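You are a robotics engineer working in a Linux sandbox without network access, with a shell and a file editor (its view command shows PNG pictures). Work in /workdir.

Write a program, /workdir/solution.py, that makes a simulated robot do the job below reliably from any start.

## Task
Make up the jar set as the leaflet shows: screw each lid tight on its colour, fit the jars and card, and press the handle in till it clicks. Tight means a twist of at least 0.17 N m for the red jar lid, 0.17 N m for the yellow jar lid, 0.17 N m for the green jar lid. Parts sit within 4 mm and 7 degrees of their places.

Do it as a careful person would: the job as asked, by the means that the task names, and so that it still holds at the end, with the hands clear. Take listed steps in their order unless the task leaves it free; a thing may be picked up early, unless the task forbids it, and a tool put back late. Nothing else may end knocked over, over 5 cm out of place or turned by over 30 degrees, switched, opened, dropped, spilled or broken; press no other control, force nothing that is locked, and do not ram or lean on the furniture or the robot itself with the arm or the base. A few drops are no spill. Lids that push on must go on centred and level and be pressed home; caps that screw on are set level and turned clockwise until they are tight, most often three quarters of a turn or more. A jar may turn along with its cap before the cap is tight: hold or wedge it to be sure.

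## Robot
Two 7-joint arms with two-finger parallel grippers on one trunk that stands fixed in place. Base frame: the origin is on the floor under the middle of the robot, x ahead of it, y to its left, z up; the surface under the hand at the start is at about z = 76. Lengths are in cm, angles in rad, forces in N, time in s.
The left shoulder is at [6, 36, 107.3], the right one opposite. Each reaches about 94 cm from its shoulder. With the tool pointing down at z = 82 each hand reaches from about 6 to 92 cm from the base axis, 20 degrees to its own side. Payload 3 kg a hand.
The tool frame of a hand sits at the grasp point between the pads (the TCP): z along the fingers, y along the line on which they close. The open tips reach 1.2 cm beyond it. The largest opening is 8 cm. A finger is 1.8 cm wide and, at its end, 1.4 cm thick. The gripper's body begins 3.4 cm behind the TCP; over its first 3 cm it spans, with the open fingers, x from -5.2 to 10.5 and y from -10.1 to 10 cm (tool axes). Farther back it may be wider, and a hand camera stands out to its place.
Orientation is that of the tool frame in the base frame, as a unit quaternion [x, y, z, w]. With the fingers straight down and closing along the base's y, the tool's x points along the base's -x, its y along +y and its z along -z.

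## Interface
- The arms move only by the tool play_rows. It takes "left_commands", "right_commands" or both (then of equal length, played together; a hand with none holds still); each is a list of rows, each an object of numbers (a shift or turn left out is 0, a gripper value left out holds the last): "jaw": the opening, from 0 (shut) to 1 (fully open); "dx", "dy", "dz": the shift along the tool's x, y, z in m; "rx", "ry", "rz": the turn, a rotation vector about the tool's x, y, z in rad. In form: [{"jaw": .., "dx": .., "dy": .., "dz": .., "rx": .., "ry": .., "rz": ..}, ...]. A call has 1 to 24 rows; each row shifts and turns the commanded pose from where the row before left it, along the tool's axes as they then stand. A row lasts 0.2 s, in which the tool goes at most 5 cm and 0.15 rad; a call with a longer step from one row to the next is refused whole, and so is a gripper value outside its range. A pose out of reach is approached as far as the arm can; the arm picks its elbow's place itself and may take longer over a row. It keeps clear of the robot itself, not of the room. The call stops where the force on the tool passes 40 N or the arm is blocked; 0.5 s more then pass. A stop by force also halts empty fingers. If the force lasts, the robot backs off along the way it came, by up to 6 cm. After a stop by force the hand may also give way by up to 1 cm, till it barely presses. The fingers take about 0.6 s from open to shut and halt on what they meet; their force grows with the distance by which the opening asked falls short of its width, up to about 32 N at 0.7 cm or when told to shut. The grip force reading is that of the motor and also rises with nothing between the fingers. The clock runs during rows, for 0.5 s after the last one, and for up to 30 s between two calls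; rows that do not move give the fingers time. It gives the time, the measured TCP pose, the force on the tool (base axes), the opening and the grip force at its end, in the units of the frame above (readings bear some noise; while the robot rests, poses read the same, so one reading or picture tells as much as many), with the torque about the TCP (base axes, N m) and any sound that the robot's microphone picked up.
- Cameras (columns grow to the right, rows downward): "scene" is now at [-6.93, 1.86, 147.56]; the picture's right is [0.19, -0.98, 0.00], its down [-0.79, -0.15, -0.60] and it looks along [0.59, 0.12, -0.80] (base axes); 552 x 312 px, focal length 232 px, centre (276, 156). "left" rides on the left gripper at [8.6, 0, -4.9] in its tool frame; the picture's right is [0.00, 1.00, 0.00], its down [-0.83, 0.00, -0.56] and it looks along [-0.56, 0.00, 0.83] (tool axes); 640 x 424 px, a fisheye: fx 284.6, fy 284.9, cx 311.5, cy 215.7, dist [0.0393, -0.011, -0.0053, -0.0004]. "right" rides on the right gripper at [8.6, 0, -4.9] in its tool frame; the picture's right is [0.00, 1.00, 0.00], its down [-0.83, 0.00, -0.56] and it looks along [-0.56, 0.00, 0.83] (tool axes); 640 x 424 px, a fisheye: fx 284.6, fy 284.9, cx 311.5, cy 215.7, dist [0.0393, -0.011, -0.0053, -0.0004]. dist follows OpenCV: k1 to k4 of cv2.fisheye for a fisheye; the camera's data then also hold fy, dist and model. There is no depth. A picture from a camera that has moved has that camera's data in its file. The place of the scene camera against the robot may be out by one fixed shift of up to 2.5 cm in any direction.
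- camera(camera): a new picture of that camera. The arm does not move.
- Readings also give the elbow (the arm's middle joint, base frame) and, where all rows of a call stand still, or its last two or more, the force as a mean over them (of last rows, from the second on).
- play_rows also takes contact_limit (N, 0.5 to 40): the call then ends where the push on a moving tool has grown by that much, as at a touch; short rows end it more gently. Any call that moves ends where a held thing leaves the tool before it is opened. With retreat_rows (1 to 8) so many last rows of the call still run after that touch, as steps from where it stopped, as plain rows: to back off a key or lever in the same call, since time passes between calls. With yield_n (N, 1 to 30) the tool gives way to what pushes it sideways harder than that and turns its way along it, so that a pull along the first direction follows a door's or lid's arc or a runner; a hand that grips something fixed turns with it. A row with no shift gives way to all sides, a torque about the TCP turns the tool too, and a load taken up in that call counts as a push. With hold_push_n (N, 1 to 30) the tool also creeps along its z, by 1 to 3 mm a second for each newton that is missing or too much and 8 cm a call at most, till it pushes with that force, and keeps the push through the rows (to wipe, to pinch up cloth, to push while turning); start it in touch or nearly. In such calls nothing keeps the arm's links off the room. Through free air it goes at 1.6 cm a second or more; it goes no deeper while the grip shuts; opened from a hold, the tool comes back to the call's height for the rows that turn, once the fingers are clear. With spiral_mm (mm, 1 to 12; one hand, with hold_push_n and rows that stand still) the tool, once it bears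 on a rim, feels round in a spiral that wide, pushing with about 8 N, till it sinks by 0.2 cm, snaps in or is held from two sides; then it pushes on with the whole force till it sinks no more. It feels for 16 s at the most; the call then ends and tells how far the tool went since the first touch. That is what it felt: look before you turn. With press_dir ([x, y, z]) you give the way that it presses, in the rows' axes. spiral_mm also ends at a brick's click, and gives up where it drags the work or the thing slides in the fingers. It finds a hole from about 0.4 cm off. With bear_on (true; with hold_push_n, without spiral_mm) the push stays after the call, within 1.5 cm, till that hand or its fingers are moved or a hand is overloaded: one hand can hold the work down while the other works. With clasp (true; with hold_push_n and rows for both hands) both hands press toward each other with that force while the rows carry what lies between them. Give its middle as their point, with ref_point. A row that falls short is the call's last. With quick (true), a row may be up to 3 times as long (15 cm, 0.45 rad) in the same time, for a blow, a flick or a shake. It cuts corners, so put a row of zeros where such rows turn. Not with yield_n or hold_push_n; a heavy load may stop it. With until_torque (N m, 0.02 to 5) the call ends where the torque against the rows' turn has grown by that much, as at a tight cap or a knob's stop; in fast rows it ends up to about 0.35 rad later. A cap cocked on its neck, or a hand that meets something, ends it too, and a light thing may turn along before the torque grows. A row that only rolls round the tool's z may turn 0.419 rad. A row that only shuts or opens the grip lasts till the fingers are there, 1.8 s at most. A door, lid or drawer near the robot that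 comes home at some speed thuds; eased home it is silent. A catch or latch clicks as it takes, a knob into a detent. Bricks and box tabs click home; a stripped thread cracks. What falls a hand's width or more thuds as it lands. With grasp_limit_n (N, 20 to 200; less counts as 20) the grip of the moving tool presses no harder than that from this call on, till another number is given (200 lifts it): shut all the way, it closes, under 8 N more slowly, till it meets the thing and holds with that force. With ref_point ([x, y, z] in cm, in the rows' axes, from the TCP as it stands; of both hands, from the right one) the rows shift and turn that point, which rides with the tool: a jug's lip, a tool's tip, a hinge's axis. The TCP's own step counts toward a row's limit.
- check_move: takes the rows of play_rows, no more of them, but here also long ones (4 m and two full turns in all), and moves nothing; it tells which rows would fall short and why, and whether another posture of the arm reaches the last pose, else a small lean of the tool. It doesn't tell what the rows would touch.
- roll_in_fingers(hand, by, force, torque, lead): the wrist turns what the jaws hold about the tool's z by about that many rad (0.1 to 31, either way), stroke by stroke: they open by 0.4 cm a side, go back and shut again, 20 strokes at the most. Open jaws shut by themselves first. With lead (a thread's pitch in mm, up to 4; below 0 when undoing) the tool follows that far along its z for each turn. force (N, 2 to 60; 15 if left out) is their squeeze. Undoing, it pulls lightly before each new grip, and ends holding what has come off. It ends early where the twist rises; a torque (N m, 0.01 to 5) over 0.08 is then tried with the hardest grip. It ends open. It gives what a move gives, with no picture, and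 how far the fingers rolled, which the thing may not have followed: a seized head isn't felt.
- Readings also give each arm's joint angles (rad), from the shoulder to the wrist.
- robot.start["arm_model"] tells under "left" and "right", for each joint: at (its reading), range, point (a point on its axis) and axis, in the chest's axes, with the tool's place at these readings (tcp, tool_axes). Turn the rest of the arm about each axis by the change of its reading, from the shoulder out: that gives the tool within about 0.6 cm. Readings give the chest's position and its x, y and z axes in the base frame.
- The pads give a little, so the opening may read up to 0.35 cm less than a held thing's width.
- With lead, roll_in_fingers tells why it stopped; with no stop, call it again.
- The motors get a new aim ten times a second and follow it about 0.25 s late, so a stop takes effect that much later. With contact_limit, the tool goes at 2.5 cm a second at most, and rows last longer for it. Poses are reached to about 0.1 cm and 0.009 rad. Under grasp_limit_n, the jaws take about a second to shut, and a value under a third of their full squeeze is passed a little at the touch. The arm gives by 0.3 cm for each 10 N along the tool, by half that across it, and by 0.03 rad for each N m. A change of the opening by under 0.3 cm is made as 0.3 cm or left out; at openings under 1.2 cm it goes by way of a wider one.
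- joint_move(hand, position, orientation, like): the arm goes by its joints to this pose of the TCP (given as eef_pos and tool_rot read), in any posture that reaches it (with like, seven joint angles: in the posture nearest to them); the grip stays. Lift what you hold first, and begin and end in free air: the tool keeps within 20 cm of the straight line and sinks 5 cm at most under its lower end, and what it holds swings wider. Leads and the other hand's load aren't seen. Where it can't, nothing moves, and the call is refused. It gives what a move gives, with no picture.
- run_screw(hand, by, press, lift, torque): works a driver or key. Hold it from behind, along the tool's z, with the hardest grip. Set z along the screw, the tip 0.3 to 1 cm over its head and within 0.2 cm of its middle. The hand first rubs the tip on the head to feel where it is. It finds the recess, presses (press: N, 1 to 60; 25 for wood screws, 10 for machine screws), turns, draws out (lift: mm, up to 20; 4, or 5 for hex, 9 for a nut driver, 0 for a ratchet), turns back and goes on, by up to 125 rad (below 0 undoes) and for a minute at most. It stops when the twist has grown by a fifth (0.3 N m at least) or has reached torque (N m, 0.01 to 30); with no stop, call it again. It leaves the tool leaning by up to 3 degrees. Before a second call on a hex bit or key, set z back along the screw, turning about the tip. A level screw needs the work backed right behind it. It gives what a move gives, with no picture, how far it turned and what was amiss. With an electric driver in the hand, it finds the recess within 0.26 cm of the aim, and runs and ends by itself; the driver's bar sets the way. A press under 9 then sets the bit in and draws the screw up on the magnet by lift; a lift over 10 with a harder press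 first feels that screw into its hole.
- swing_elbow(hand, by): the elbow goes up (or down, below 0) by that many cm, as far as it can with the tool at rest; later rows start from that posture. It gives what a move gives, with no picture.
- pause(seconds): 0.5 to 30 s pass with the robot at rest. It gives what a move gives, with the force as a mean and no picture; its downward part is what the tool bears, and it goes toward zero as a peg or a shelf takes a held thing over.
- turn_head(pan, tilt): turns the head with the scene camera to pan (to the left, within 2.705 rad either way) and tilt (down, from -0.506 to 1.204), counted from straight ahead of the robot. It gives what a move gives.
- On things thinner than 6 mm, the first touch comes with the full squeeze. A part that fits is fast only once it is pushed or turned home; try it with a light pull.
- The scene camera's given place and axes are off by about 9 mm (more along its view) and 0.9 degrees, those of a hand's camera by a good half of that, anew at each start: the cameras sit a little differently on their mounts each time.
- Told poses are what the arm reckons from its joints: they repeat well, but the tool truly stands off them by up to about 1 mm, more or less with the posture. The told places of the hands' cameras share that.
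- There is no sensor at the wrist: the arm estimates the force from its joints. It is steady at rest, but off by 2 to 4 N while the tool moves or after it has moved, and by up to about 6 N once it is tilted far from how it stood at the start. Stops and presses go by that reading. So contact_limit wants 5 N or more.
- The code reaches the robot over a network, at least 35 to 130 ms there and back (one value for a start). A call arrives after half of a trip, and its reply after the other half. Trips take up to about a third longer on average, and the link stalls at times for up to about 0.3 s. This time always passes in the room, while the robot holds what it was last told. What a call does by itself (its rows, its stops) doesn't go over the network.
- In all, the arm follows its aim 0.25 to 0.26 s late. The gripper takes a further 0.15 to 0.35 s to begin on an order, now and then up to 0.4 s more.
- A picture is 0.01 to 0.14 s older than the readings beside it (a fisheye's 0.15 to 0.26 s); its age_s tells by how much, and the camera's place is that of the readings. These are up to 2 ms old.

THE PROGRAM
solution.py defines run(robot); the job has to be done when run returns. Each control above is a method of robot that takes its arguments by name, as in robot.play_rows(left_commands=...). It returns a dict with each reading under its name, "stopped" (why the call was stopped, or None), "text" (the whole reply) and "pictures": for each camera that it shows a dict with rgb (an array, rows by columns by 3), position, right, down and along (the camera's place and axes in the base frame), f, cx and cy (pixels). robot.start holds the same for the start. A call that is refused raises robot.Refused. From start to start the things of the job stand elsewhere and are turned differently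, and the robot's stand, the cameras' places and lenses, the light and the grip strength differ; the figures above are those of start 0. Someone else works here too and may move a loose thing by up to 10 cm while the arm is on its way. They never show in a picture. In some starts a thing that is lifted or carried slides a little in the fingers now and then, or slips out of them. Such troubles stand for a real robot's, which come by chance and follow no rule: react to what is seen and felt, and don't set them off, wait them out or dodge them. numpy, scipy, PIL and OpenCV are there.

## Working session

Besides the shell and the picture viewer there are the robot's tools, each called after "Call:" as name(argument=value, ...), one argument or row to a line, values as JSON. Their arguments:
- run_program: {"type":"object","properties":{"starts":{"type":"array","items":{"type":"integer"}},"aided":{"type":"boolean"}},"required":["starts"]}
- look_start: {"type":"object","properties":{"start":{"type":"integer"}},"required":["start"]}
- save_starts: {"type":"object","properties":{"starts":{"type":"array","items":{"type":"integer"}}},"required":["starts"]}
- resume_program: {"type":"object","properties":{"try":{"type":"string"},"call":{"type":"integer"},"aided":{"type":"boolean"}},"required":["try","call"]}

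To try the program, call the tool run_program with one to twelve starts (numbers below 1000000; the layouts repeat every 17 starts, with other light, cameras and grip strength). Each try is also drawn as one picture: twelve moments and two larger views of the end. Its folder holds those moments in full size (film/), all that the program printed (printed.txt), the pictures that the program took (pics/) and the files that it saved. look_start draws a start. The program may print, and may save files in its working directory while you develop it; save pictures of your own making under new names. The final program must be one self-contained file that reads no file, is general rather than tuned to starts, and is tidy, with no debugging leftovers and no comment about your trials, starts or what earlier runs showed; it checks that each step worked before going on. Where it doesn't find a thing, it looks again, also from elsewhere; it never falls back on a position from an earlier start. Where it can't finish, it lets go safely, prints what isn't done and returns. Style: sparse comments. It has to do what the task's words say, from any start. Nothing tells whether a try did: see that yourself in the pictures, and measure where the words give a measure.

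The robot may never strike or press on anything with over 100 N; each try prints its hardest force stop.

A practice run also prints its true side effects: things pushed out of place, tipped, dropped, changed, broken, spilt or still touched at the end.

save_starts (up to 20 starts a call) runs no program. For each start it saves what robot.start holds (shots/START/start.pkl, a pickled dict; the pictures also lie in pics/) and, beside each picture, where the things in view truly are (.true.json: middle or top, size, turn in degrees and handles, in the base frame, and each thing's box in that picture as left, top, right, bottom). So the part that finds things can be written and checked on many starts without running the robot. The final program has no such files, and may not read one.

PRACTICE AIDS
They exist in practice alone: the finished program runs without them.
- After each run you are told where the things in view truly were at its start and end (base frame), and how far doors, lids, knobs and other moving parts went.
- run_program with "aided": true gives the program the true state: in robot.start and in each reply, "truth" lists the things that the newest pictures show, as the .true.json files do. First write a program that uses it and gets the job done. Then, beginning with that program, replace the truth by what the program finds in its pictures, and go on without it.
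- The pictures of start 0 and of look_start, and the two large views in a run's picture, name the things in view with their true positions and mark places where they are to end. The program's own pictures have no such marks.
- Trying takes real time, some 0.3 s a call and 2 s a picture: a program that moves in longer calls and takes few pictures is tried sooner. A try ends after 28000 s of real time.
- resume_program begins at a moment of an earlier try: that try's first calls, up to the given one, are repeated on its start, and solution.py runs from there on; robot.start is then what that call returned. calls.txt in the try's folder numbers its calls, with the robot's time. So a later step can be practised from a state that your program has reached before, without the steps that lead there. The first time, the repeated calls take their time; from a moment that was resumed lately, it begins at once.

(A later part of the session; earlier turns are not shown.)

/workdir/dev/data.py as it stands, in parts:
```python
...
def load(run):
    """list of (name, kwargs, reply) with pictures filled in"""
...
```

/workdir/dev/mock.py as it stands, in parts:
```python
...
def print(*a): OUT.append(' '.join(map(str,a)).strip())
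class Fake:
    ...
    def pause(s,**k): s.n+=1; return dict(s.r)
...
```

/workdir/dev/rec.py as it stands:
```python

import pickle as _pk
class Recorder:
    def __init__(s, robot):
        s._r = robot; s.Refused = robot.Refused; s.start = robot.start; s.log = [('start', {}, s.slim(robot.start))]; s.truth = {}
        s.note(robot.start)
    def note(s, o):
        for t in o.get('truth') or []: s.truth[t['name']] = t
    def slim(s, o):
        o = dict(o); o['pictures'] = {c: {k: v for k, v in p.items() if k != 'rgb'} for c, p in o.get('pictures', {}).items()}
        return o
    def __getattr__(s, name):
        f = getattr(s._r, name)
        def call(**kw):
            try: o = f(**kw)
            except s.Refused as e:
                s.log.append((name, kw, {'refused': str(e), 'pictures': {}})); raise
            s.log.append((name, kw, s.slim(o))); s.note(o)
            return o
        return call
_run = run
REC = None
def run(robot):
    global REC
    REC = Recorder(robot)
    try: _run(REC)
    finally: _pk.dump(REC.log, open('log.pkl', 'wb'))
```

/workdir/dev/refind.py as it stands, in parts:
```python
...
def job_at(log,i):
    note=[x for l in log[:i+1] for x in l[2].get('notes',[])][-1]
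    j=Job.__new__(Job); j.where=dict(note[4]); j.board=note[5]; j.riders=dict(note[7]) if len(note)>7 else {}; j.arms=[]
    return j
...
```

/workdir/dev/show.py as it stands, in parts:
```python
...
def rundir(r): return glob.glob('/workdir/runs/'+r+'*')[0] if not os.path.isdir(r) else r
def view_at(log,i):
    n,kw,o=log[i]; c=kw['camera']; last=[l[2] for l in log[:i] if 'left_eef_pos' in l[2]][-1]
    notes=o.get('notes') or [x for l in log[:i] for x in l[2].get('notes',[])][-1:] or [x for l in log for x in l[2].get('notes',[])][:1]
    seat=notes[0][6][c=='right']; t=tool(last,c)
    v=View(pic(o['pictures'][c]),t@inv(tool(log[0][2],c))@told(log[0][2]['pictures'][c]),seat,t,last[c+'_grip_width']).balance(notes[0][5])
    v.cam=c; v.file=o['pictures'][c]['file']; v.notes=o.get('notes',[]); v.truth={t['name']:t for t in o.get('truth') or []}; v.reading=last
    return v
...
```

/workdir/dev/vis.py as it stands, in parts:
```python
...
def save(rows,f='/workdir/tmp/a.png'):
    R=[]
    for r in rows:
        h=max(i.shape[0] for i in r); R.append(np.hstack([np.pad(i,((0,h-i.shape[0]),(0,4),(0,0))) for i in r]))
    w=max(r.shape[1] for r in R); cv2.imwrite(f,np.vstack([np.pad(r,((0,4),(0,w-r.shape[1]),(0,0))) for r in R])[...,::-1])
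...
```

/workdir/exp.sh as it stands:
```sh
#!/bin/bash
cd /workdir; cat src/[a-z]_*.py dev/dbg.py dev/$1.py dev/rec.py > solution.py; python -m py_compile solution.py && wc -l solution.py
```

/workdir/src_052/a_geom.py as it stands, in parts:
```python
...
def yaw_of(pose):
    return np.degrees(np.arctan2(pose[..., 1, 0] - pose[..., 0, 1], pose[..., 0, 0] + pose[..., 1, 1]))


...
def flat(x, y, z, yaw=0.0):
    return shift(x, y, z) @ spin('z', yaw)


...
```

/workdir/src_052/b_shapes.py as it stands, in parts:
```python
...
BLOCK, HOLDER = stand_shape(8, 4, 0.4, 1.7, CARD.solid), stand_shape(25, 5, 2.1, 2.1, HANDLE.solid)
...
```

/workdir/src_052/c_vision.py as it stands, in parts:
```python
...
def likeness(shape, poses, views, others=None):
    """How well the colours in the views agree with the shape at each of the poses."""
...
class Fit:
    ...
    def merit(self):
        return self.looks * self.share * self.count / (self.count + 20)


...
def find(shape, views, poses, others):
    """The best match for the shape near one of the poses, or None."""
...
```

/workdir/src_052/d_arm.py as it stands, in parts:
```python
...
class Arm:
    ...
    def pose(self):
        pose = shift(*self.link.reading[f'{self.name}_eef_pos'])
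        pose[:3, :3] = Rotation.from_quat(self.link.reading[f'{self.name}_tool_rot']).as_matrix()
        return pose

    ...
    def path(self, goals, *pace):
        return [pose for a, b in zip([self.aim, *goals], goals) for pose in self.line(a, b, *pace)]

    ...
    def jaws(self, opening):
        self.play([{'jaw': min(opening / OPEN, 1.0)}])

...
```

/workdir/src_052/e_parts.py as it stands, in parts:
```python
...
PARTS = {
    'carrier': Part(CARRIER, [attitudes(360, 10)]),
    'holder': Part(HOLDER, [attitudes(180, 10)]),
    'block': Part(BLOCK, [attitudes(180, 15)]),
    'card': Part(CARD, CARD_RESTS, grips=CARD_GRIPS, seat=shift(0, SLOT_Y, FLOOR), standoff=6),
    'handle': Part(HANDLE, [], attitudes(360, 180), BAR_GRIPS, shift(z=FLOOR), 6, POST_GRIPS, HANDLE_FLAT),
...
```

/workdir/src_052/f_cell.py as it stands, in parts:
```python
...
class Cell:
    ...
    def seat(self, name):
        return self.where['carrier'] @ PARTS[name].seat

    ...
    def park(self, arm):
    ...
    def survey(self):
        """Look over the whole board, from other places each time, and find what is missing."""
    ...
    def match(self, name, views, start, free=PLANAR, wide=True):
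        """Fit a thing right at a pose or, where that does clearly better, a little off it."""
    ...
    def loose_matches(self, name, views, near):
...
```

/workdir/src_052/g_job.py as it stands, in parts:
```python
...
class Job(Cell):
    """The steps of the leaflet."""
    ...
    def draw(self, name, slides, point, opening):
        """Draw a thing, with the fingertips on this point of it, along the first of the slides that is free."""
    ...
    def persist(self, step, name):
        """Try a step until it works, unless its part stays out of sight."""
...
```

Call:
run_program(
  starts=[2016,3001,3002,3003,3004,3005,3006,3007,3008,3009,3010,3011],
  aided=true,
)

```text
start 2016: the program ran to its end; ended at 699 s after 468 calls; force stops 0; side effects: none; picture: runs/052_start2016/film.png
truly, at the start (base frame, cm): wooden jar carrier middle [61.4, 6.4, 78.4], turned -180.0 degrees; red sweet jar middle [68.6, 28.7, 80.5], turned -157.0 degrees; yellow sweet jar middle [44.6, 28.6, 80.3], turned 143.0 degrees; green sweet jar middle [52.9, 47.2, 80.5], turned 164.0 degrees; whale card middle [70.0, -10.0, 79.7], turned -90.0 degrees; red jar lid middle [47.6, -5.9, 77.7], turned -39.0 degrees; yellow jar lid middle [43.9, 3.9, 77.3], turned 13.0 degrees; green jar lid middle [60.5, -12.5, 77.7], turned 35.0 degrees; carrying handle middle [61.5, -21.5, 83.8], turned 0.0 degrees; handle holder middle [61.5, -21.5, 77.9], turned 0.0 degrees; slotted block middle [70.0, -10.0, 77.7], turned -90.0 degrees; beige work board middle [60.5, 11.0, 76.4], turned -90.0 degrees; leaflet middle [87.5, 6.0, 89.3], turned -90.0 degrees
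truly, at the end (base frame, cm): wooden jar carrier middle [61.5, 6.4, 78.4], turned 176.0 degrees; red sweet jar middle [68.0, 5.0, 81.3], turned 175.0 degrees; yellow sweet jar middle [61.4, 5.4, 81.3], turned 84.0 degrees; green sweet jar middle [54.8, 5.9, 81.3], turned 174.0 degrees; whale card middle [61.8, 9.9, 80.0], turned 176.0 degrees; red jar lid middle [68.0, 5.0, 84.5], turned -21.0 degrees; yellow jar lid middle [61.4, 5.4, 84.5], turned -79.0 degrees; green jar lid middle [54.8, 5.9, 84.5], turned 107.0 degrees; carrying handle middle [61.4, 5.5, 84.1], turned -4.0 degrees
[468] The set is made up.

start 3001: the program ran to its end; ended at 694 s after 480 calls; force stops 0; side effects: none; picture: runs/052_start3001/film.png
truly, at the start (base frame, cm): wooden jar carrier middle [73.4, 6.2, 78.4], turned -91.0 degrees; red sweet jar middle [59.0, 13.0, 80.5], turned 8.0 degrees; yellow sweet jar middle [59.0, 39.2, 80.5], turned -65.0 degrees; green sweet jar middle [82.0, 39.1, 80.5], turned -157.0 degrees; whale card middle [79.6, -14.9, 79.7], turned -91.0 degrees; red jar lid middle [54.6, -1.6, 77.4], turned 18.0 degrees; yellow jar lid middle [64.6, -1.4, 77.7], turned 97.0 degrees; green jar lid middle [60.9, -12.9, 77.7], turned -125.0 degrees; carrying handle middle [71.0, -26.3, 83.8], turned -1.0 degrees; handle holder middle [71.0, -26.3, 77.9], turned -1.0 degrees; slotted block middle [79.6, -14.9, 77.7], turned -91.0 degrees; beige work board middle [70.3, 6.2, 76.4], turned -91.0 degrees
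truly, at the end (base frame, cm): wooden jar carrier middle [70.7, 6.1, 78.4], turned -91.0 degrees; red sweet jar middle [71.8, 12.6, 81.3], turned -7.0 degrees; yellow sweet jar middle [71.6, 6.0, 81.3], turned -95.0 degrees; green sweet jar middle [71.5, -0.6, 81.3], turned 87.0 degrees; whale card middle [67.1, 6.1, 80.0], turned -91.0 degrees; red jar lid middle [71.8, 12.6, 84.5], turned -93.0 degrees; yellow jar lid middle [71.6, 6.0, 84.5], turned -35.0 degrees; green jar lid middle [71.5, -0.6, 84.5], turned 148.0 degrees; carrying handle middle [71.6, 6.0, 84.1], turned 89.0 degrees
truly, parts that move: upper blank right front tab turns from 90 (shut) to 0 (open) degrees: -0 at the start, -0 to -0 on the way, -0 at the end; lower blank right front tab turns from 90 (shut) to 0 (open) degrees: -0 at the start, -0 to -0 on the way, -0 at the end
[480] The set is made up.

start 3002: the program ran to its end; ended at 745 s after 505 calls; force stops 0; side effects: none; picture: runs/052_start3002/film.png
truly, at the start (base frame, cm): wooden jar carrier middle [61.4, 6.4, 78.4], turned -180.0 degrees; red sweet jar middle [68.6, 28.7, 80.5], turned -157.0 degrees; yellow sweet jar middle [44.6, 28.6, 80.3], turned 143.0 degrees; green sweet jar middle [52.9, 47.2, 80.5], turned 164.0 degrees; whale card middle [70.0, -10.0, 79.7], turned -90.0 degrees; red jar lid middle [47.6, -5.9, 77.7], turned -39.0 degrees; yellow jar lid middle [43.9, 3.9, 77.3], turned 13.0 degrees; green jar lid middle [60.5, -12.5, 77.7], turned 35.0 degrees; carrying handle middle [61.5, -21.5, 83.8], turned 0.0 degrees; handle holder middle [61.5, -21.5, 77.9], turned 0.0 degrees; slotted block middle [70.0, -10.0, 77.7], turned -90.0 degrees; beige work board middle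 [60.5, 11.0, 76.4], turned -90.0 degrees
truly, at the end (base frame, cm): wooden jar carrier middle [61.3, 6.1, 78.4], turned 175.0 degrees; red sweet jar middle [67.8, 4.6, 81.3], turned 173.0 degrees; yellow sweet jar middle [61.2, 5.1, 81.3], turned 83.0 degrees; green sweet jar middle [54.6, 5.7, 81.3], turned 173.0 degrees; whale card middle [61.6, 9.7, 80.0], turned 175.0 degrees; red jar lid middle [67.8, 4.6, 84.5], turned -107.0 degrees; yellow jar lid middle [61.2, 5.1, 84.5], turned -77.0 degrees; green jar lid middle [54.6, 5.7, 84.5], turned 100.0 degrees; carrying handle middle [61.2, 5.1, 84.1], turned -5.0 degrees
[64] yellow jar: it slipped from the fingers
[505] The set is made up.

start 3003: the program ran to its end; ended at 701 s after 467 calls; force stops 0; side effects: none; picture: runs/052_start3003/film.png
truly, at the start (base frame, cm): wooden jar carrier middle [66.0, 20.5, 78.4], turned 66.0 degrees; red sweet jar middle [63.3, 37.7, 80.5], turned -166.0 degrees; yellow sweet jar middle [64.6, 47.9, 80.5], turned 6.0 degrees; green sweet jar middle [47.5, 25.4, 80.5], turned 165.0 degrees; whale card middle [70.0, -10.0, 79.7], turned -90.0 degrees; red jar lid middle [62.2, -1.9, 77.7], turned -32.0 degrees; yellow jar lid middle [52.9, 1.9, 77.7], turned 161.0 degrees; green jar lid middle [44.6, -8.6, 77.4], turned 14.0 degrees; carrying handle middle [61.5, -21.5, 83.8], turned 0.0 degrees; handle holder middle [61.5, -21.5, 77.9], turned 0.0 degrees; slotted block middle [70.0, -10.0, 77.7], turned -90.0 degrees; gift with a red bow middle [86.0, 40.7, 85.9], turned -89.0 degrees; maroon gift middle [86.1, 40.9, 79.2], turned -91.0 degrees; beige work board middle [60.5, 11.0, 76.4], turned -90.0 degrees; leaflet middle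 [86.9, 3.9, 89.3], turned -91.0 degrees
truly, at the end (base frame, cm): wooden jar carrier middle [62.9, 20.8, 78.4], turned 57.0 degrees; red sweet jar middle [58.6, 15.7, 81.3], turned 146.0 degrees; yellow sweet jar middle [62.0, 21.3, 81.3], turned -34.0 degrees; green sweet jar middle [65.7, 26.9, 81.3], turned 145.0 degrees; whale card middle [65.8, 18.9, 80.0], turned 57.0 degrees; red jar lid middle [58.5, 15.7, 84.5], turned -128.0 degrees; yellow jar lid middle [62.0, 21.3, 84.5], turned 84.0 degrees; green jar lid middle [65.7, 26.9, 84.5], turned -7.0 degrees; carrying handle middle [62.1, 21.3, 84.1], turned 57.0 degrees
truly, parts that move: upper blank right front tab turns from 90 (shut) to 0 (open) degrees: -0 at the start, -0 to -0 on the way, -0 at the end
[467] The set is made up.

start 3004: the program ran to its end; ended at 655 s after 465 calls; force stops 0; side effects: none; picture: runs/052_start3004/film.png
truly, at the start (base frame, cm): wooden jar carrier middle [57.8, 3.4, 78.4], turned -90.0 degrees; red sweet jar middle [45.4, 37.8, 80.5], turned -172.0 degrees; yellow sweet jar middle [59.7, 22.3, 80.5], turned 63.0 degrees; green sweet jar middle [42.0, 30.3, 80.5], turned 81.0 degrees; whale card middle [64.2, -17.6, 79.7], turned -90.0 degrees; red jar lid middle [52.1, -21.4, 77.7], turned -160.0 degrees; yellow jar lid middle [41.6, -12.5, 77.7], turned 92.0 degrees; green jar lid middle [46.3, -1.9, 77.7], turned 96.0 degrees; carrying handle middle [55.7, -29.1, 83.8], turned 0.0 degrees; handle holder middle [55.7, -29.1, 77.9], turned 0.0 degrees; slotted block middle [64.2, -17.6, 77.7], turned -90.0 degrees; gift with a red bow middle [81.0, 35.7, 85.9], turned -89.0 degrees; maroon gift middle [81.1, 35.9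, 79.2], turned -91.0 degrees; leaflet middle [82.3, 2.9, 89.3], turned -87.0 degrees; beige work board middle [54.7, 3.4, 76.4], turned -90.0 degrees
truly, at the end (base frame, cm): wooden jar carrier middle [57.8, 3.4, 78.4], turned -97.0 degrees; red sweet jar middle [59.5, 9.9, 81.3], turned 171.0 degrees; yellow sweet jar middle [58.7, 3.3, 81.3], turned 81.0 degrees; green sweet jar middle [57.9, -3.2, 81.3], turned 81.0 degrees; whale card middle [54.2, 3.8, 80.0], turned -97.0 degrees; red jar lid middle [59.5, 9.9, 84.5], turned 142.0 degrees; yellow jar lid middle [58.7, 3.3, 84.5], turned 14.0 degrees; green jar lid middle [57.9, -3.2, 84.5], turned -17.0 degrees; carrying handle middle [58.7, 3.3, 84.1], turned 83.0 degrees; handle holder middle [55.7, -29.1, 77.9], turned 0.0 degrees
[465] The set is made up.

start 3005: the program ran to its end; ended at 698 s after 474 calls; force stops 0; side effects: none; picture: runs/052_start3005/film.png
truly, at the start (base frame, cm): wooden jar carrier middle [63.6, 6.0, 78.4], turned -90.0 degrees; red sweet jar middle [72.2, 22.8, 80.5], turned 105.0 degrees; yellow sweet jar middle [52.4, 4.4, 80.5], turned 157.0 degrees; green sweet jar middle [44.1, 25.7, 80.2], turned -77.0 degrees; whale card middle [70.0, -15.0, 79.7], turned -90.0 degrees; red jar lid middle [44.1, 0.0, 77.3], turned -133.0 degrees; yellow jar lid middle [47.5, 13.7, 77.7], turned 39.0 degrees; green jar lid middle [49.0, -8.1, 77.7], turned 7.0 degrees; carrying handle middle [61.5, -26.5, 83.8], turned 0.0 degrees; handle holder middle [61.5, -26.5, 77.9], turned 0.0 degrees; beige work board middle [60.5, 6.0, 76.4], turned -90.0 degrees; gift with a red bow middle [86.0, 35.7, 85.9], turned -89.0 degrees; slotted block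 middle [70.0, -15.0, 77.7], turned -90.0 degrees; maroon gift middle [86.1, 35.9, 79.2], turned -91.0 degrees; leaflet middle [87.5, 1.0, 89.3], turned -90.0 degrees
truly, at the end (base frame, cm): wooden jar carrier middle [63.5, 5.7, 78.4], turned -92.0 degrees; red sweet jar middle [64.7, 12.2, 81.3], turned 84.0 degrees; yellow sweet jar middle [64.5, 5.7, 81.3], turned 175.0 degrees; green sweet jar middle [64.2, -0.9, 81.3], turned -94.0 degrees; whale card middle [59.9, 5.8, 80.0], turned -92.0 degrees; red jar lid middle [64.7, 12.2, 84.5], turned 117.0 degrees; yellow jar lid middle [64.5, 5.7, 84.5], turned -46.0 degrees; green jar lid middle [64.2, -0.9, 84.5], turned -73.0 degrees; carrying handle middle [64.4, 5.7, 84.1], turned 88.0 degrees; handle holder middle [61.6, -26.5, 77.9], turned -1.0 degrees
truly, parts that move: upper blank right front tab turns from 90 (shut) to 0 (open) degrees: -0 at the start, -0 to -0 on the way, -0 at the end
[35] red jar: the red jar is not where it was seen
[474] The set is made up.

start 3006: the program ran to its end; ended at 892 s after 569 calls; force stops 0; side effects: none; picture: runs/052_start3006/film.png
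truly, at the start (base frame, cm): wooden jar carrier middle [45.7, 18.9, 78.4], turned 89.0 degrees; red sweet jar middle [63.9, 32.6, 80.5], turned 160.0 degrees; yellow sweet jar middle [66.6, 22.4, 80.5], turned 116.0 degrees; green sweet jar middle [67.8, 48.8, 80.5], turned -69.0 degrees; whale card middle [70.0, -5.0, 79.7], turned -90.0 degrees; red jar lid middle [59.6, 11.7, 77.7], turned 18.0 degrees; yellow jar lid middle [56.5, 4.2, 77.7], turned -80.0 degrees; green jar lid middle [53.0, -6.0, 77.7], turned -118.0 degrees; carrying handle middle [61.5, -16.5, 83.8], turned 0.0 degrees; handle holder middle [61.5, -16.5, 77.9], turned 0.0 degrees; slotted block middle [70.0, -5.0, 77.7], turned -90.0 degrees; gift with a red bow middle [86.0, 45.7, 85.9], turned -89.0 degrees; beige work board middle [60.5, 16.0, 76.4], turned -90.0 degrees; maroon gift middle [86.1, 45.9, 79.2], turned -91.0 degrees; leaflet middle [88.0, 12.4, 89.3], turned -91.0 degrees
truly, at the end (base frame, cm): wooden jar carrier middle [54.1, 38.8, 78.4], turned 76.0 degrees; red sweet jar middle [51.6, 32.6, 81.3], turned 164.0 degrees; yellow sweet jar middle [53.2, 39.0, 81.3], turned 74.0 degrees; green sweet jar middle [54.8, 45.4, 81.3], turned 163.0 degrees; whale card middle [57.6, 37.9, 80.0], turned -104.0 degrees; red jar lid middle [51.6, 32.6, 84.5], turned -70.0 degrees; yellow jar lid middle [53.2, 39.0, 84.5], turned -154.0 degrees; green jar lid middle [54.8, 45.4, 84.5], turned -171.0 degrees; carrying handle middle [53.2, 39.0, 84.1], turned 76.0 degrees
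truly, parts that move: upper blank right front tab turns from 90 (shut) to 0 (open) degrees: -0 at the start, -0 to -0 on the way, -0 at the end
[76] yellow jar: the yellow jar is not where it was seen
[447] card: it slipped from the fingers
[569] The set is made up.

start 3007: the program ran to its end; ended at 702 s after 482 calls; force stops 0; side effects: none; picture: runs/052_start3007/film.png
truly, at the start (base frame, cm): wooden jar carrier middle [60.8, 14.6, 78.4], turned 24.0 degrees; red sweet jar middle [47.1, 42.0, 80.5], turned -132.0 degrees; yellow sweet jar middle [55.6, 31.9, 80.5], turned 39.0 degrees; green sweet jar middle [65.9, 52.0, 80.5], turned -179.0 degrees; whale card middle [70.4, -4.8, 79.7], turned -90.0 degrees; red jar lid middle [53.4, -7.3, 77.7], turned -90.0 degrees; yellow jar lid middle [61.4, -3.8, 77.7], turned -90.0 degrees; green jar lid middle [45.1, -1.8, 77.4], turned 122.0 degrees; carrying handle middle [61.9, -16.3, 83.8], turned 0.0 degrees; handle holder middle [61.9, -16.3, 77.9], turned 0.0 degrees; slotted block middle [70.4, -4.8, 77.7], turned -90.0 degrees; beige work board middle [60.9, 16.2, 76.4], turned -90.0 degrees; gift with a red bow middle [86.0, 45.7, 85.9], turned -89.0 degrees; maroon gift middle [86.1, 45.9, 79.2], turned -91.0 degrees; leaflet middle [87.2, 13.3, 89.3], turned -91.0 degrees
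truly, at the end (base frame, cm): wooden jar carrier middle [60.9, 13.4, 78.4], turned 7.0 degrees; red sweet jar middle [54.2, 13.5, 81.3], turned -174.0 degrees; yellow sweet jar middle [60.8, 14.3, 81.3], turned 4.0 degrees; green sweet jar middle [67.3, 15.2, 81.3], turned -175.0 degrees; whale card middle [61.4, 9.9, 80.0], turned 7.0 degrees; red jar lid middle [54.2, 13.5, 84.5], turned 156.0 degrees; yellow jar lid middle [60.8, 14.3, 84.5], turned -89.0 degrees; green jar lid middle [67.3, 15.2, 84.5], turned 66.0 degrees; carrying handle middle [60.7, 14.3, 84.1], turned 7.0 degrees
truly, parts that move: upper blank right front tab turns from 90 (shut) to 0 (open) degrees: -0 at the start, -0 to -0 on the way, -0 at the end; lower blank right front tab turns from 90 (shut) to 0 (open) degrees: -0 at the start, -0 to -0 on the way, -0 at the end
[482] The set is made up.

start 3008: the program ran to its end; ended at 887 s after 599 calls; force stops 0; side effects: none; picture: runs/052_start3008/film.png
truly, at the start (base frame, cm): wooden jar carrier middle [66.9, 8.0, 78.4], turned -175.0 degrees; red sweet jar middle [55.2, 46.0, 80.5], turned -81.0 degrees; yellow sweet jar middle [74.1, 45.6, 80.5], turned 55.0 degrees; green sweet jar middle [66.6, 49.1, 80.5], turned -180.0 degrees; whale card middle [75.2, -8.7, 79.7], turned -90.0 degrees; red jar lid middle [49.4, 2.4, 77.3], turned 71.0 degrees; yellow jar lid middle [58.6, 18.1, 77.7], turned -123.0 degrees; green jar lid middle [54.1, -5.6, 77.7], turned -64.0 degrees; carrying handle middle [66.7, -20.2, 83.8], turned 0.0 degrees; handle holder middle [66.7, -20.2, 77.9], turned 0.0 degrees; slotted block middle [75.2, -8.7, 77.7], turned -90.0 degrees; beige work board middle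 [65.7, 12.3, 76.4], turned -90.0 degrees; gift with a red bow middle [91.0, 40.7, 85.9], turned -89.0 degrees
truly, at the end (base frame, cm): wooden jar carrier middle [63.9, 7.7, 78.4], turned -164.0 degrees; red sweet jar middle [70.5, 8.5, 81.3], turned -166.0 degrees; yellow sweet jar middle [64.2, 6.8, 81.3], turned 111.0 degrees; green sweet jar middle [57.8, 4.9, 81.3], turned -166.0 degrees; whale card middle [62.9, 11.2, 80.0], turned -164.0 degrees; red jar lid middle [70.5, 8.5, 84.5], turned 69.0 degrees; yellow jar lid middle [64.2, 6.8, 84.5], turned -106.0 degrees; green jar lid middle [57.8, 4.9, 84.5], turned -122.0 degrees; carrying handle middle [64.2, 6.7, 84.1], turned 16.0 degrees
truly, parts that move: upper blank right front tab turns from 90 (shut) to 0 (open) degrees: -0 at the start, -0 to -0 on the way, -0 at the end; lower blank right front tab turns from 90 (shut) to 0 (open) degrees: -0 at the start, -0 to -0 on the way, -0 at the end; upper blank right wall turns from 90 (shut) to 0 (open) degrees: 0 at the start, 0 to 0 on the way, 0 at the end; upper blank front wall turns from 90 (shut) to 0 (open) degrees: 0 at the start, 0 to 0 on the way, 0 at the end
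[62] yellow jar: it slipped from the fingers
[469] handle: it slipped from the fingers
[493] handle: it slipped from the fingers
[527] handle: it had fallen over
[599] The set is made up.

start 3009: the program ran to its end; ended at 680 s after 483 calls; force stops 0; side effects: none; picture: runs/052_start3009/film.png
truly, at the start (base frame, cm): wooden jar carrier middle [53.3, 7.9, 78.4], turned -90.0 degrees; red sweet jar middle [52.3, 28.0, 80.5], turned -107.0 degrees; yellow sweet jar middle [42.7, 1.1, 80.5], turned 119.0 degrees; green sweet jar middle [36.5, 39.6, 80.5], turned -97.0 degrees; whale card middle [59.8, -13.1, 79.7], turned -90.0 degrees; red jar lid middle [52.0, -12.6, 77.7], turned 91.0 degrees; yellow jar lid middle [41.6, 9.5, 77.7], turned 118.0 degrees; green jar lid middle [34.5, -5.5, 77.4], turned 179.0 degrees; carrying handle middle [51.3, -24.6, 83.8], turned 0.0 degrees; handle holder middle [51.3, -24.6, 77.9], turned 0.0 degrees; slotted block middle [59.8, -13.1, 77.7], turned -90.0 degrees; leaflet middle [76.5, -0.9, 89.3], turned -89.0 degrees; gift with a red bow middle [76.0, 35.7, 85.9], turned -89.0 degrees; beige work board middle [50.3, 7.9, 76.4], turned -90.0 degrees; maroon gift middle [76.1, 35.9, 79.2], turned -91.0 degrees
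truly, at the end (base frame, cm): wooden jar carrier middle [53.7, 7.7, 78.4], turned -93.0 degrees; red sweet jar middle [55.0, 14.3, 81.3], turned -95.0 degrees; yellow sweet jar middle [54.6, 7.7, 81.3], turned 85.0 degrees; green sweet jar middle [54.3, 1.1, 81.3], turned 174.0 degrees; whale card middle [50.2, 8.0, 80.0], turned -93.0 degrees; red jar lid middle [55.0, 14.3, 84.5], turned 90.0 degrees; yellow jar lid middle [54.6, 7.7, 84.5], turned 16.0 degrees; green jar lid middle [54.3, 1.1, 84.5], turned 71.0 degrees; carrying handle middle [54.7, 7.7, 84.1], turned 87.0 degrees; handle holder middle [51.4, -24.6, 77.9], turned 0.0 degrees
[435] handle: it slipped from the fingers
[483] The set is made up.

start 3010: the program ran to its end; ended at 689 s after 473 calls; force stops 0; side effects: none; picture: runs/052_start3010/film.png
truly, at the start (base frame, cm): wooden jar carrier middle [67.8, 21.8, 78.4], turned -179.0 degrees; red sweet jar middle [80.7, 44.9, 80.5], turned 110.0 degrees; yellow sweet jar middle [72.0, 4.4, 80.5], turned 155.0 degrees; green sweet jar middle [82.1, 34.8, 80.5], turned -31.0 degrees; whale card middle [80.0, -10.0, 79.7], turned -90.0 degrees; red jar lid middle [55.1, -13.2, 77.5], turned 148.0 degrees; yellow jar lid middle [58.2, -1.1, 77.7], turned -179.0 degrees; green jar lid middle [54.5, 10.2, 77.4], turned -57.0 degrees; carrying handle middle [71.5, -21.5, 83.8], turned 0.0 degrees; handle holder middle [71.5, -21.5, 77.9], turned 0.0 degrees; slotted block middle [80.0, -10.0, 77.7], turned -90.0 degrees; beige work board middle [70.5, 11.0, 76.4], turned -90.0 degrees
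truly, at the end (base frame, cm): wooden jar carrier middle [66.9, 9.4, 78.4], turned -138.0 degrees; red sweet jar middle [72.5, 13.2, 81.3], turned 130.0 degrees; yellow sweet jar middle [67.5, 8.7, 81.3], turned -133.0 degrees; green sweet jar middle [62.6, 4.3, 81.3], turned 40.0 degrees; whale card middle [64.6, 12.1, 80.0], turned -138.0 degrees; red jar lid middle [72.5, 13.2, 84.5], turned 163.0 degrees; yellow jar lid middle [67.5, 8.7, 84.5], turned 164.0 degrees; green jar lid middle [62.6, 4.3, 84.5], turned -86.0 degrees; carrying handle middle [67.5, 8.7, 84.1], turned 41.0 degrees
truly, parts that move: upper blank right front tab turns from 90 (shut) to 0 (open) degrees: -0 at the start, -0 to -0 on the way, -0 at the end
[473] The set is made up.

start 3011: the program ran to its end; ended at 703 s after 483 calls; force stops 0; side effects: none; picture: runs/052_start3011/film.png
truly, at the start (base frame, cm): wooden jar carrier middle [68.7, 9.3, 78.4], turned -90.0 degrees; red sweet jar middle [66.9, 33.0, 80.5], turned -155.0 degrees; yellow sweet jar middle [52.9, 27.6, 80.5], turned -63.0 degrees; green sweet jar middle [76.5, 33.8, 80.5], turned -63.0 degrees; whale card middle [75.1, -11.8, 79.7], turned -90.0 degrees; red jar lid middle [57.1, 3.5, 77.7], turned -50.0 degrees; yellow jar lid middle [49.4, 2.7, 77.3], turned -6.0 degrees; green jar lid middle [50.3, -14.9, 77.5], turned -86.0 degrees; carrying handle middle [66.6, -23.2, 83.8], turned 0.0 degrees; handle holder middle [66.6, -23.2, 77.9], turned 0.0 degrees; beige work board middle [65.6, 9.3, 76.4], turned -90.0 degrees; slotted block middle [75.1, -11.8, 77.7], turned -90.0 degrees; leaflet middle [91.8, 4.8, 89.3], turned -89.0 degrees; gift with a red bow middle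 [91.0, 40.7, 85.9], turned -89.0 degrees
truly, at the end (base frame, cm): wooden jar carrier middle [68.5, 9.4, 78.4], turned -99.0 degrees; red sweet jar middle [70.5, 15.8, 81.3], turned 168.0 degrees; yellow sweet jar middle [69.4, 9.3, 81.3], turned -101.0 degrees; green sweet jar middle [68.4, 2.8, 81.3], turned 169.0 degrees; whale card middle [64.9, 10.0, 80.0], turned -99.0 degrees; red jar lid middle [70.5, 15.8, 84.5], turned -168.0 degrees; yellow jar lid middle [69.4, 9.3, 84.5], turned -116.0 degrees; green jar lid middle [68.4, 2.8, 84.5], turned 161.0 degrees; carrying handle middle [69.4, 9.3, 84.1], turned 81.0 degrees
[35] red jar: the red jar is not where it was seen
[483] The set is made up.
```

```bash
cd /workdir && tail -6 runs/050_start2016/calls.txt && cat > dev/ex15.py <<'E'

def run(robot):
    start = robot.pause(seconds=0.5)
    start['pictures'] = {c: robot.camera(camera=c)['pictures'][c] for c in ('scene', 'left', 'right')}
    robot.start = start
    job = Job(robot)
    for arm in job.arms:
        arm.plain = [0.185, -0.01, 0.093, 2.056, 0.0, 1.094, 0.274] if arm.name == 'left' else [0.15, -0.243, 0.129, 2.262, 0.035, 1.121, 0.26]
        arm.jaws(8)
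    job.riders = {n: PARTS[n].seat.copy() for n in ('red jar', 'yellow jar', 'green jar', 'red lid', 'yellow lid')}
    job.survey()
    for step, name in ((job.screw_lid, 'green lid'), (job.fit_card, 'card'), (job.fit_handle, 'handle')):
        print('RESULT', name, job.persist(step, name))
    for arm in job.arms: job.park(arm)
E
./exp.sh ex15
```

```text
322 498.5 s play_rows
323 499.6 s pause
324 499.7 s camera
325 506.6 s play_rows
326 507.6 s play_rows
327 508.7 s pause
1957 solution.py
```

Call:
resume_program(
  try="050_start2016",
  call=324,
  aided=true,
)

```text
start 2016: the program ran to its end; ended at 791 s after 187 calls; force stops 0; side effects: none; picture: runs/053_start2016/film.png
truly, at the start (base frame, cm): wooden jar carrier middle [61.4, 6.4, 78.4], turned -180.0 degrees; red sweet jar middle [68.6, 28.7, 80.5], turned -157.0 degrees; yellow sweet jar middle [44.6, 28.6, 80.3], turned 143.0 degrees; green sweet jar middle [52.9, 47.2, 80.5], turned 164.0 degrees; whale card middle [70.0, -10.0, 79.7], turned -90.0 degrees; red jar lid middle [47.6, -5.9, 77.7], turned -39.0 degrees; yellow jar lid middle [43.9, 3.9, 77.3], turned 13.0 degrees; green jar lid middle [60.5, -12.5, 77.7], turned 35.0 degrees; carrying handle middle [61.5, -21.5, 83.8], turned 0.0 degrees; handle holder middle [61.5, -21.5, 77.9], turned 0.0 degrees; slotted block middle [70.0, -10.0, 77.7], turned -90.0 degrees; beige work board middle [60.5, 11.0, 76.4], turned -90.0 degrees; leaflet middle [87.5, 6.0, 89.3], turned -90.0 degrees
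truly, at the end (base frame, cm): wooden jar carrier middle [61.6, 10.1, 78.4], turned 179.0 degrees; red sweet jar middle [68.1, 9.0, 81.3], turned 177.0 degrees; yellow sweet jar middle [61.5, 9.2, 81.3], turned 88.0 degrees; green sweet jar middle [55.0, 9.3, 81.3], turned 176.0 degrees; whale card middle [70.1, -10.0, 79.7], turned -90.0 degrees; red jar lid middle [68.1, 9.0, 84.5], turned -12.0 degrees; yellow jar lid middle [61.5, 9.2, 84.5], turned -68.0 degrees; green jar lid middle [55.0, 9.3, 84.5], turned -83.0 degrees; carrying handle middle [61.6, 9.2, 84.1], turned -1.0 degrees
[148] RESULT green lid True
[148] card: there is no room to slide it
[150] card: there is no room to slide it
[150] card: there is no room to slide it
[150] card: there is no room to slide it
[150] card: there is no room to slide it
[150] card: there is no room to slide it
[150] card: there is no room to slide it
[150] card: there is no room to slide it
[150] card: there is no room to slide it
[150] card: there is no room to slide it
[150] card: there is no room to slide it
[150] card: there is no room to slide it
[150] RESULT card False
[185] RESULT handle True
```

```bash
cd /workdir && grep -v -E 'screw|refit' runs/053_start2016/debug.txt | cut -c1-170 | head -30; grep -E '^\[14[89]\]' runs/053_start2016/debug.txt | grep -v refit | cut -c1-150 | head; cat dev/show.py; cat dev/hyp.py
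```

```text
[35]    confirm card was (-16.97 -12.63 0.48 -89.8 2.2) fit (-17.23 -12.35 0.48 -89.8 2.2) sh 0.37 n 53 lk 0.09
[35]    confirm card was (-8.48 19.84 0.30 -90.5 0.0) fit (-8.57 19.70 0.21 -90.5 0.3) sh 0.40 n 74 lk 0.01
[35]    confirm card was (-8.48 19.84 0.90 -90.5 0.0) fit (-8.56 19.84 0.90 -90.5 0.2) sh 0.44 n 92 lk 0.03
[35]    confirm card was (-8.01 19.83 0.85 -90.5 12.0) fit (-8.17 19.92 0.85 -90.3 12.1) sh 0.36 n 78 lk 0.04
[35]    confirm card was (-8.96 19.84 0.85 -90.5 12.0) fit (-9.11 19.97 0.86 -90.5 12.2) sh 0.43 n 79 lk 0.05
[35]    confirm handle was (0.05 -0.15 -0.00 -0.1 0.0) fit (-0.00 -0.07 -0.00 -0.1 0.0) sh 0.77 n 244 lk 0.77
[35]    confirm handle was (-0.02 26.91 0.30 -0.5 0.0) fit (-0.07 26.68 0.33 -0.7 0.8) sh 0.31 n 195 lk 0.02
[35]    confirm handle was (-0.02 26.91 0.90 -0.5 0.0) fit (0.18 27.00 0.81 -0.1 1.6) sh 0.33 n 207 lk 0.03
[35]    confirm green lid was (-6.77 8.16 6.85 0.0 0.0) fit (-6.89 8.18 6.81 0.0 0.3) sh 0.40 n 62 lk 0.18
[35]    confirm green lid was (-6.77 8.16 7.45 0.0 0.0) fit (-6.55 7.71 7.28 0.0 4.9) sh 0.43 n 69 lk 0.30
[35]    found carrier was (-0.01 -0.08 -0.00 0.5 0.0)
[35]    found red jar was (-0.07 -0.05 0.05 1.5 0.0)
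[35]    found yellow jar was (-0.02 0.01 0.05 2.5 0.0)
[35]    found green jar was (0.03 0.06 0.05 0.5 0.0)
[35]    found red lid was (-0.07 -0.05 0.05 0.0 0.0)
[35]    found yellow lid was (-0.02 0.01 0.05 0.0 0.0)
[35]    found holder was (0.05 -0.15 0.05 -0.1 0.0)
[35]    found block was (-16.95 -12.70 0.53 -89.8 2.2)
[35]    found card was (5.87 40.95 -2.79 -29.8 70.6)
[35]    found handle was (-0.00 -0.07 -0.00 -0.1 0.0)
[35]    found green lid was (0.08 -0.01 0.00 0.0 0.0)
[35]    drag 0.0 right [0. 4.] 0
[39]    confirm carrier was (-0.01 -0.08 -0.00 0.5 0.0) fit (0.07 -0.03 -0.00 0.5 0.0) sh 0.66 n 47 lk 0.55
[49]    confirm carrier was (-0.01 0.12 0.00 0.5 0.0) fit (-0.04 -0.01 0.00 0.3 0.0) sh 0.72 n 89 lk 0.69
[52]    way green lid right 2.1 grip 0 twist -9 -44
[55]    confirm green lid was (0.08 -0.01 0.00 0.0 0.0) fit (0.03 0.11 0.00 0.0 0.0) sh 1.00 n 29 lk 0.92
[58]    hollow 0.022
[61]    confirm carrier was (-0.04 -0.01 0.00 0.3 0.0) fit (-0.04 -0.05 0.00 0.2 0.0) sh 0.87 n 89 lk 0.57
[61]    load green lid was (0.05 0.03 0.01 0.0 0.4) fit (0.05 0.03 0.08 0.0 0.9) sh 0.90 n 19 lk 0.00
[64]    load green lid was (0.05 0.03 0.01 0.0 -0.7) fit (0.06 0.04 0.06 0.0 -0.3) sh 0.95 n 20 lk 0.00
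[148]    confirm carrier was (-0.15 0.07 0.00 0.1 0.0) fit (-0.09 0.02 0.00 -0.2 0.0) sh 0.88 n 101 lk 0.51
[148]    confirm green lid was (-0.11 0.01 0.05 0.0 0.0) fit (-0.03 0.02 0.08 0.0 0.0) sh 0.96 n 23 lk 0.83
[148] RESULT green lid True
[148]    card at 27.65 -7.3 False
[148] card: there is no room to slide it
"""show.py run cols scale call...  : pictures taken at these calls, with the fits noted there"""
import sys,glob; sys.path.insert(0,'/workdir/dev')
from vis import *
for f in ('d_arm','e_parts'): exec(compile(open(f'/workdir/src/{f}.py').read(), f, 'exec'))
def rundir(r): return glob.glob('/workdir/runs/'+r+'*')[0] if not os.path.isdir(r) else r
def view_at(log,i):
    n,kw,o=log[i]; c=kw['camera']; last=[l[2] for l in log[:i] if 'left_eef_pos' in l[2]][-1]
    notes=o.get('notes') or [x for l in log[:i] for x in l[2].get('notes',[])][-1:] or [x for l in log for x in l[2].get('notes',[])][:1]
    seat=notes[0][6][c=='right']; t=tool(last,c)
    v=View(pic(o['pictures'][c]),t@inv(tool(log[0][2],c))@told(log[0][2]['pictures'][c]),seat,t,last[c+'_grip_width']).balance(notes[0][5])
    v.cam=c; v.file=o['pictures'][c]['file']; v.notes=o.get('notes',[]); v.truth={t['name']:t for t in o.get('truth') or []}; v.reading=last
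    return v
if __name__=='__main__':
    log=load(rundir(sys.argv[1])); cols=int(sys.argv[2]); sc=float(sys.argv[3]); I=[]
    for i in map(int,sys.argv[4:]):
        while log[i][0]!='camera': i-=1
        v=view_at(log,i); im=np.ascontiguousarray(draw(v,[(PARTS[n[1]].shape,n[3] if n[3] is not None else n[2]) for n in v.notes],sc))
        cv2.putText(im,str(i),(5,18),0,.6,(255,255,0),2); I.append(im)
    save([I[k:k+cols] for k in range(0,len(I),cols)])
import sys; sys.path.insert(0,'/workdir/dev')
from refind import *
log=load(rundir(sys.argv[1])); name=sys.argv[2].replace('_',' ')
for last in map(int,sys.argv[3:]):
  calls=[i for i in range(last+1) if log[i][0]=='camera'][-3:]
  views=[view_at(log,i) for i in calls]; j=job_at(log,calls[0])
  T={}
  for v in views: T.update(v.truth)
  t=T.get(NAMES[name]); print(calls,t and (t['centre'],t['tilt']))
  t0=time.time()
  for s in j.loose_matches(name,views,j.where[name]):
    print('%.2f/%d/%.2f merit %.3f'%(s.share,s.count,s.looks,s.merit()),'tilt %.1f'%tilt_of(s.pose),moved(s.pose,PARTS[name].shape.middle), 'misread',j.misread(name,s.pose,views))
  print('%.1fs'%(time.time()-t0))
```

```bash
cd /workdir && cat dev/refind.py dev/vis.py | head -70; grep camera runs/053_start2016/calls.txt | sed -n '48,75p' | tr '\n' ' '; python - <<'E'
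import sys; sys.path.insert(0,'dev')
import data
log=data.load('053_start2016'); print([i for i in range(40) if log[i][0]=='camera'])
E
```

```text
"""refind.py run name call...  : Cell.find on recorded pictures"""
import sys,glob,time; sys.path.insert(0,'/workdir/dev')
from show import *
for f in ('f_cell','g_job'): exec(compile(open(f'/workdir/src/{f}.py').read(), f, 'exec'))
def check(job,tag,*names,seen=None,start=None):
    if seen: print('  ',tag,names[0],'%.2f/%d/%.2f'%(seen.share,seen.count,seen.looks),'tilt %.1f'%tilt_of(seen.pose))
def job_at(log,i):
    note=[x for l in log[:i+1] for x in l[2].get('notes',[])][-1]
    j=Job.__new__(Job); j.where=dict(note[4]); j.board=note[5]; j.riders=dict(note[7]) if len(note)>7 else {}; j.arms=[]
    return j
if __name__=='__main__':
    log=load(rundir(sys.argv[1])); name=sys.argv[2].replace('_',' '); calls=list(map(int,sys.argv[3:]))
    views=[view_at(log,i) for i in calls]; j=job_at(log,calls[0]); t0=time.time()
    near=j.where.get(name)
    if sys.argv[1].startswith('027'):
        j.where['carrier']=flat(63.8,5.9,78.4,-93)@shift(0,.91,-1.5); j.where['holder']=flat(61.6,-26.6,76.9); near=flat(55,-10,80)
    ok=j.find(name,views,near); print('found',ok,'%.1fs'%(time.time()-t0))
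    if ok: s_=j.match(name,views,j.where[name],FREE,False)
    T={}
    for v in views: T.update(v.truth)
    if ok:
        print(j.where[name]); 
        if NAMES[name] in T: print(T[NAMES[name]]['centre'],T[NAMES[name]]['yaw'],T[NAMES[name]]['tilt'],error(name,j.where[name],T))
        save([[draw(v,[(PARTS[name].shape,j.where[name])],crop=True,size=500) for v in views]])
import sys, time; sys.path.insert(0,'/workdir/dev')
from data import *
for f in ('a_geom','b_shapes','c_vision'): exec(compile(open(f'/workdir/src/{f}.py').read(), f, 'exec'))
def tool(o,h):
    T=shift(*o[h+'_eef_pos']); T[:3,:3]=Rotation.from_quat(o[h+'_tool_rot']).as_matrix(); return T
def told(p):
    T=shift(*p['position']); T[:3,:3]=Rotation.from_matrix(np.stack([p[k] for k in ('right','down','along')],1)).as_matrix(); return T
def views_of(log, mounts=None):
    last=log[0][2]; out=[]
    for n,kw,o in log:
        if 'left_eef_pos' in o: last=o
        for c,p in o['pictures'].items():
            hd=() if c=='scene' else (tool(last,c),last[c+'_grip_width'])
            tl=told(p) if c=='scene' else tool(last,c)@inv(tool(log[0][2],c))@told(log[0][2]['pictures'][c])
            v=View(pic(p),tl,np.eye(4) if not mounts or c not in mounts else mounts[c],*hd); v.truth={t['name']:t for t in o.get('truth') or []}; v.cam=c; v.first=n=='start'; v.file=p['file']; out.append(v)
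    return out
def vec(T): return np.r_[T[:3,3],np.degrees(rotvec(T))]
def draw(v,items,scale=3,crop=None,others=Solid(),pad=25,size=None):
    im=cv2.imread(v.file)[...,::-1]
    E=[(Edges(s,p,v,0.2,others),s,p) for s,p in items]
    if crop:
        uv=v.project(np.vstack([moved(p,s.edges).reshape(-1,3) for s,p in items])); lo=np.clip(uv.min(0)-pad,0,[630,414]).astype(int); hi=np.clip(uv.max(0)+pad,lo+10,[640,424]).astype(int)
    else: lo=np.array([0,0]); hi=np.array(im.shape[1::-1])
    if size: scale=size/max(hi-lo)
    im=cv2.resize(im[lo[1]:hi[1],lo[0]:hi[0]],None,fx=scale,fy=scale,interpolation=cv2.INTER_CUBIC)
    for e,s,p in E:
        for a,b in moved(p,s.edges[e.index]):
            q=((v.project(np.array([a*.75+b*.25,a*.25+b*.75]))-lo+.5)*scale-.5)*16
            cv2.line(im,tuple(q[0].astype(int)),tuple(q[1].astype(int)),(0,255,255),1,cv2.LINE_AA,4)
    return im[::-1,::-1] if v.cam!='scene' else im
def save(rows,f='/workdir/tmp/a.png'):
    R=[]
    for r in rows:
        h=max(i.shape[0] for i in r); R.append(np.hstack([np.pad(i,((0,h-i.shape[0]),(0,4),(0,0))) for i in r]))
    w=max(r.shape[1] for r in R); cv2.imwrite(f,np.vstack([np.pad(r,((0,4),(0,w-r.shape[1]),(0,0))) for r in R])[...,::-1])
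np.set_printoptions(precision=2,suppress=True,linewidth=170)
NAMES={'carrier':'wooden jar carrier','card':'whale card','handle':'carrying handle','block':'slotted block','holder':'handle holder',**{c+' jar':c+' sweet jar' for c in COLOURS},**{c+' lid':c+' jar lid' for c in COLOURS}}
def error(name,pose,T):
    t=T[NAMES[name]]; mid={'carrier':(0,-0.91,1.5),'card':(0,0,2.3),'handle':(0,0,6.4),'block':(0,0,.85),'holder':(0,0,1.05)}.get(name,(0,0,3.65) if 'jar' in name else (0,0,.8))
    d=moved(pose,np.array(mid,float))-t['centre']; per=90 if 'jar' in name else 360 if name=='carrier' else 180
    return np.r_[d,0 if 'lid' in name else wrap(yaw_of(pose)-t['yaw'],per),tilt_of(pose)-t['tilt']]
388 613.9 s camera 472 722.5 s camera 477 735.2 s camera 480 738.6 s camera 486 750.1 s camera 489 755.3 s camera 496 766.7 s camera 499 770.1 s camera 509 785.1 s camera [2, 3, 4, 12, 15, 18, 21, 26, 29, 32, 35, 39]
```

```bash
cd /workdir && cat > dev/blockdbg.py <<'E'
import sys; sys.path.insert(0,'/workdir/dev')
from refind import *
log=load(rundir('053_start2016')); calls=[12,15,18,21,26,29,32,35]
views=[view_at(log,i) for i in calls]; j=job_at(log,35)
for k in('block','card','handle','green lid'): j.where.pop(k)
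true=flat(70,-10,76.9,-90)
_s=settle
def settle(shape,pose,views,others):
    r=_s(shape,pose,views,others); print('  settle',pose[:3,3],'->',r.pose[:3,3],'yaw %.0f'%yaw_of(r.pose),'%.2f/%d'%(r.share,r.count),'lk %.2f'%likeness(shape,r.pose[None],views)[0]); return r
import refind; refind.find.__globals__['settle']=settle
for k in range(4):
    for s in j.loose_matches('block',views,None): print(s.pose[:3,3],s.share,s.count,s.looks,s.merit())
s=j.match('block',views,true); print('true',s.pose[:3,3],s.share,s.count,s.looks,s.merit())
save([[draw(v,[(BLOCK,true)],crop=True,size=300) for v in views[k:k+4]] for k in(0,4)])
E
python dev/blockdbg.py
```

```text
  settle [ 53.31 -23.3   76.56] -> [ 53.04 -23.13  76.9 ] yaw -9 0.25/3 lk 0.68
  settle [ 51.91 -24.32  76.54] -> [ 52.59 -24.16  76.32] yaw 153 0.67/6 lk 0.61
  settle [ 59.57 -25.61  76.64] -> [ 58.99 -24.85  77.02] yaw 8 0.86/12 lk 0.46
  settle [ 52.78 -23.55  76.83] -> [ 52.7  -23.9   77.09] yaw 155 0.53/23 lk 0.64
[ 52.7  -23.9   77.09] 0.5348837209302325 23 0.6425888995042501 0.1838450664346935
  settle [ 53.28 -24.96  76.63] -> [ 53.45 -24.66  76.19] yaw -1 0.00/0 lk 0.54
  settle [ 51.99 -23.64  76.71] -> [ 52.51 -23.29  76.75] yaw 150 0.58/7 lk 0.62
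  settle [ 60.88 -25.74  77.08] -> [ 61.21 -24.87  76.9 ] yaw -1 0.71/5 lk 0.42
  settle [ 52.7  -24.22  76.53] -> [ 52.86 -25.37  76.51] yaw 156 0.60/12 lk 0.54
[ 52.86 -25.37  76.51] 0.6 12 0.5435056331253144 0.12228876745319572
  settle [ 52.96 -23.15  76.6 ] -> [ 52.99 -22.94  76.9 ] yaw -10 0.25/3 lk 0.70
  settle [ 51.96 -24.25  76.79] -> [ 52.52 -23.68  76.87] yaw 141 0.55/6 lk 0.60
  settle [ 60.88 -25.69  77.09] -> [ 61.31 -25.74  76.38] yaw -5 0.61/11 lk 0.45
  settle [ 53.13 -23.67  76.95] -> [ 52.82 -23.53  76.82] yaw 165 0.55/12 lk 0.63
[ 52.82 -23.53  76.82] 0.5454545454545454 12 0.6291942115578721 0.12869881600047384
  settle [ 53.05 -24.3   76.7 ] -> [ 53.01 -24.54  76.46] yaw -1 0.00/0 lk 0.58
  settle [ 52.45 -23.86  76.55] -> [ 53.35 -23.88  76.48] yaw 153 0.00/0 lk 0.63
  settle [ 61.08 -25.12  77.03] -> [ 61.03 -24.43  77.18] yaw 1 0.90/18 lk 0.43
  settle [ 52.74 -24.47  76.77] -> [ 53.52 -23.94  76.35] yaw 163 0.67/8 lk 0.61
[ 61.03 -24.43  77.18] 0.9 18 0.43230245320049293 0.18429736162757857
   confirm block 0.85/84/0.56 tilt 0.0
true [ 70.09 -10.07  76.9 ] 0.8484848484848485 84 0.5612215787949953 0.3846133896637032
```

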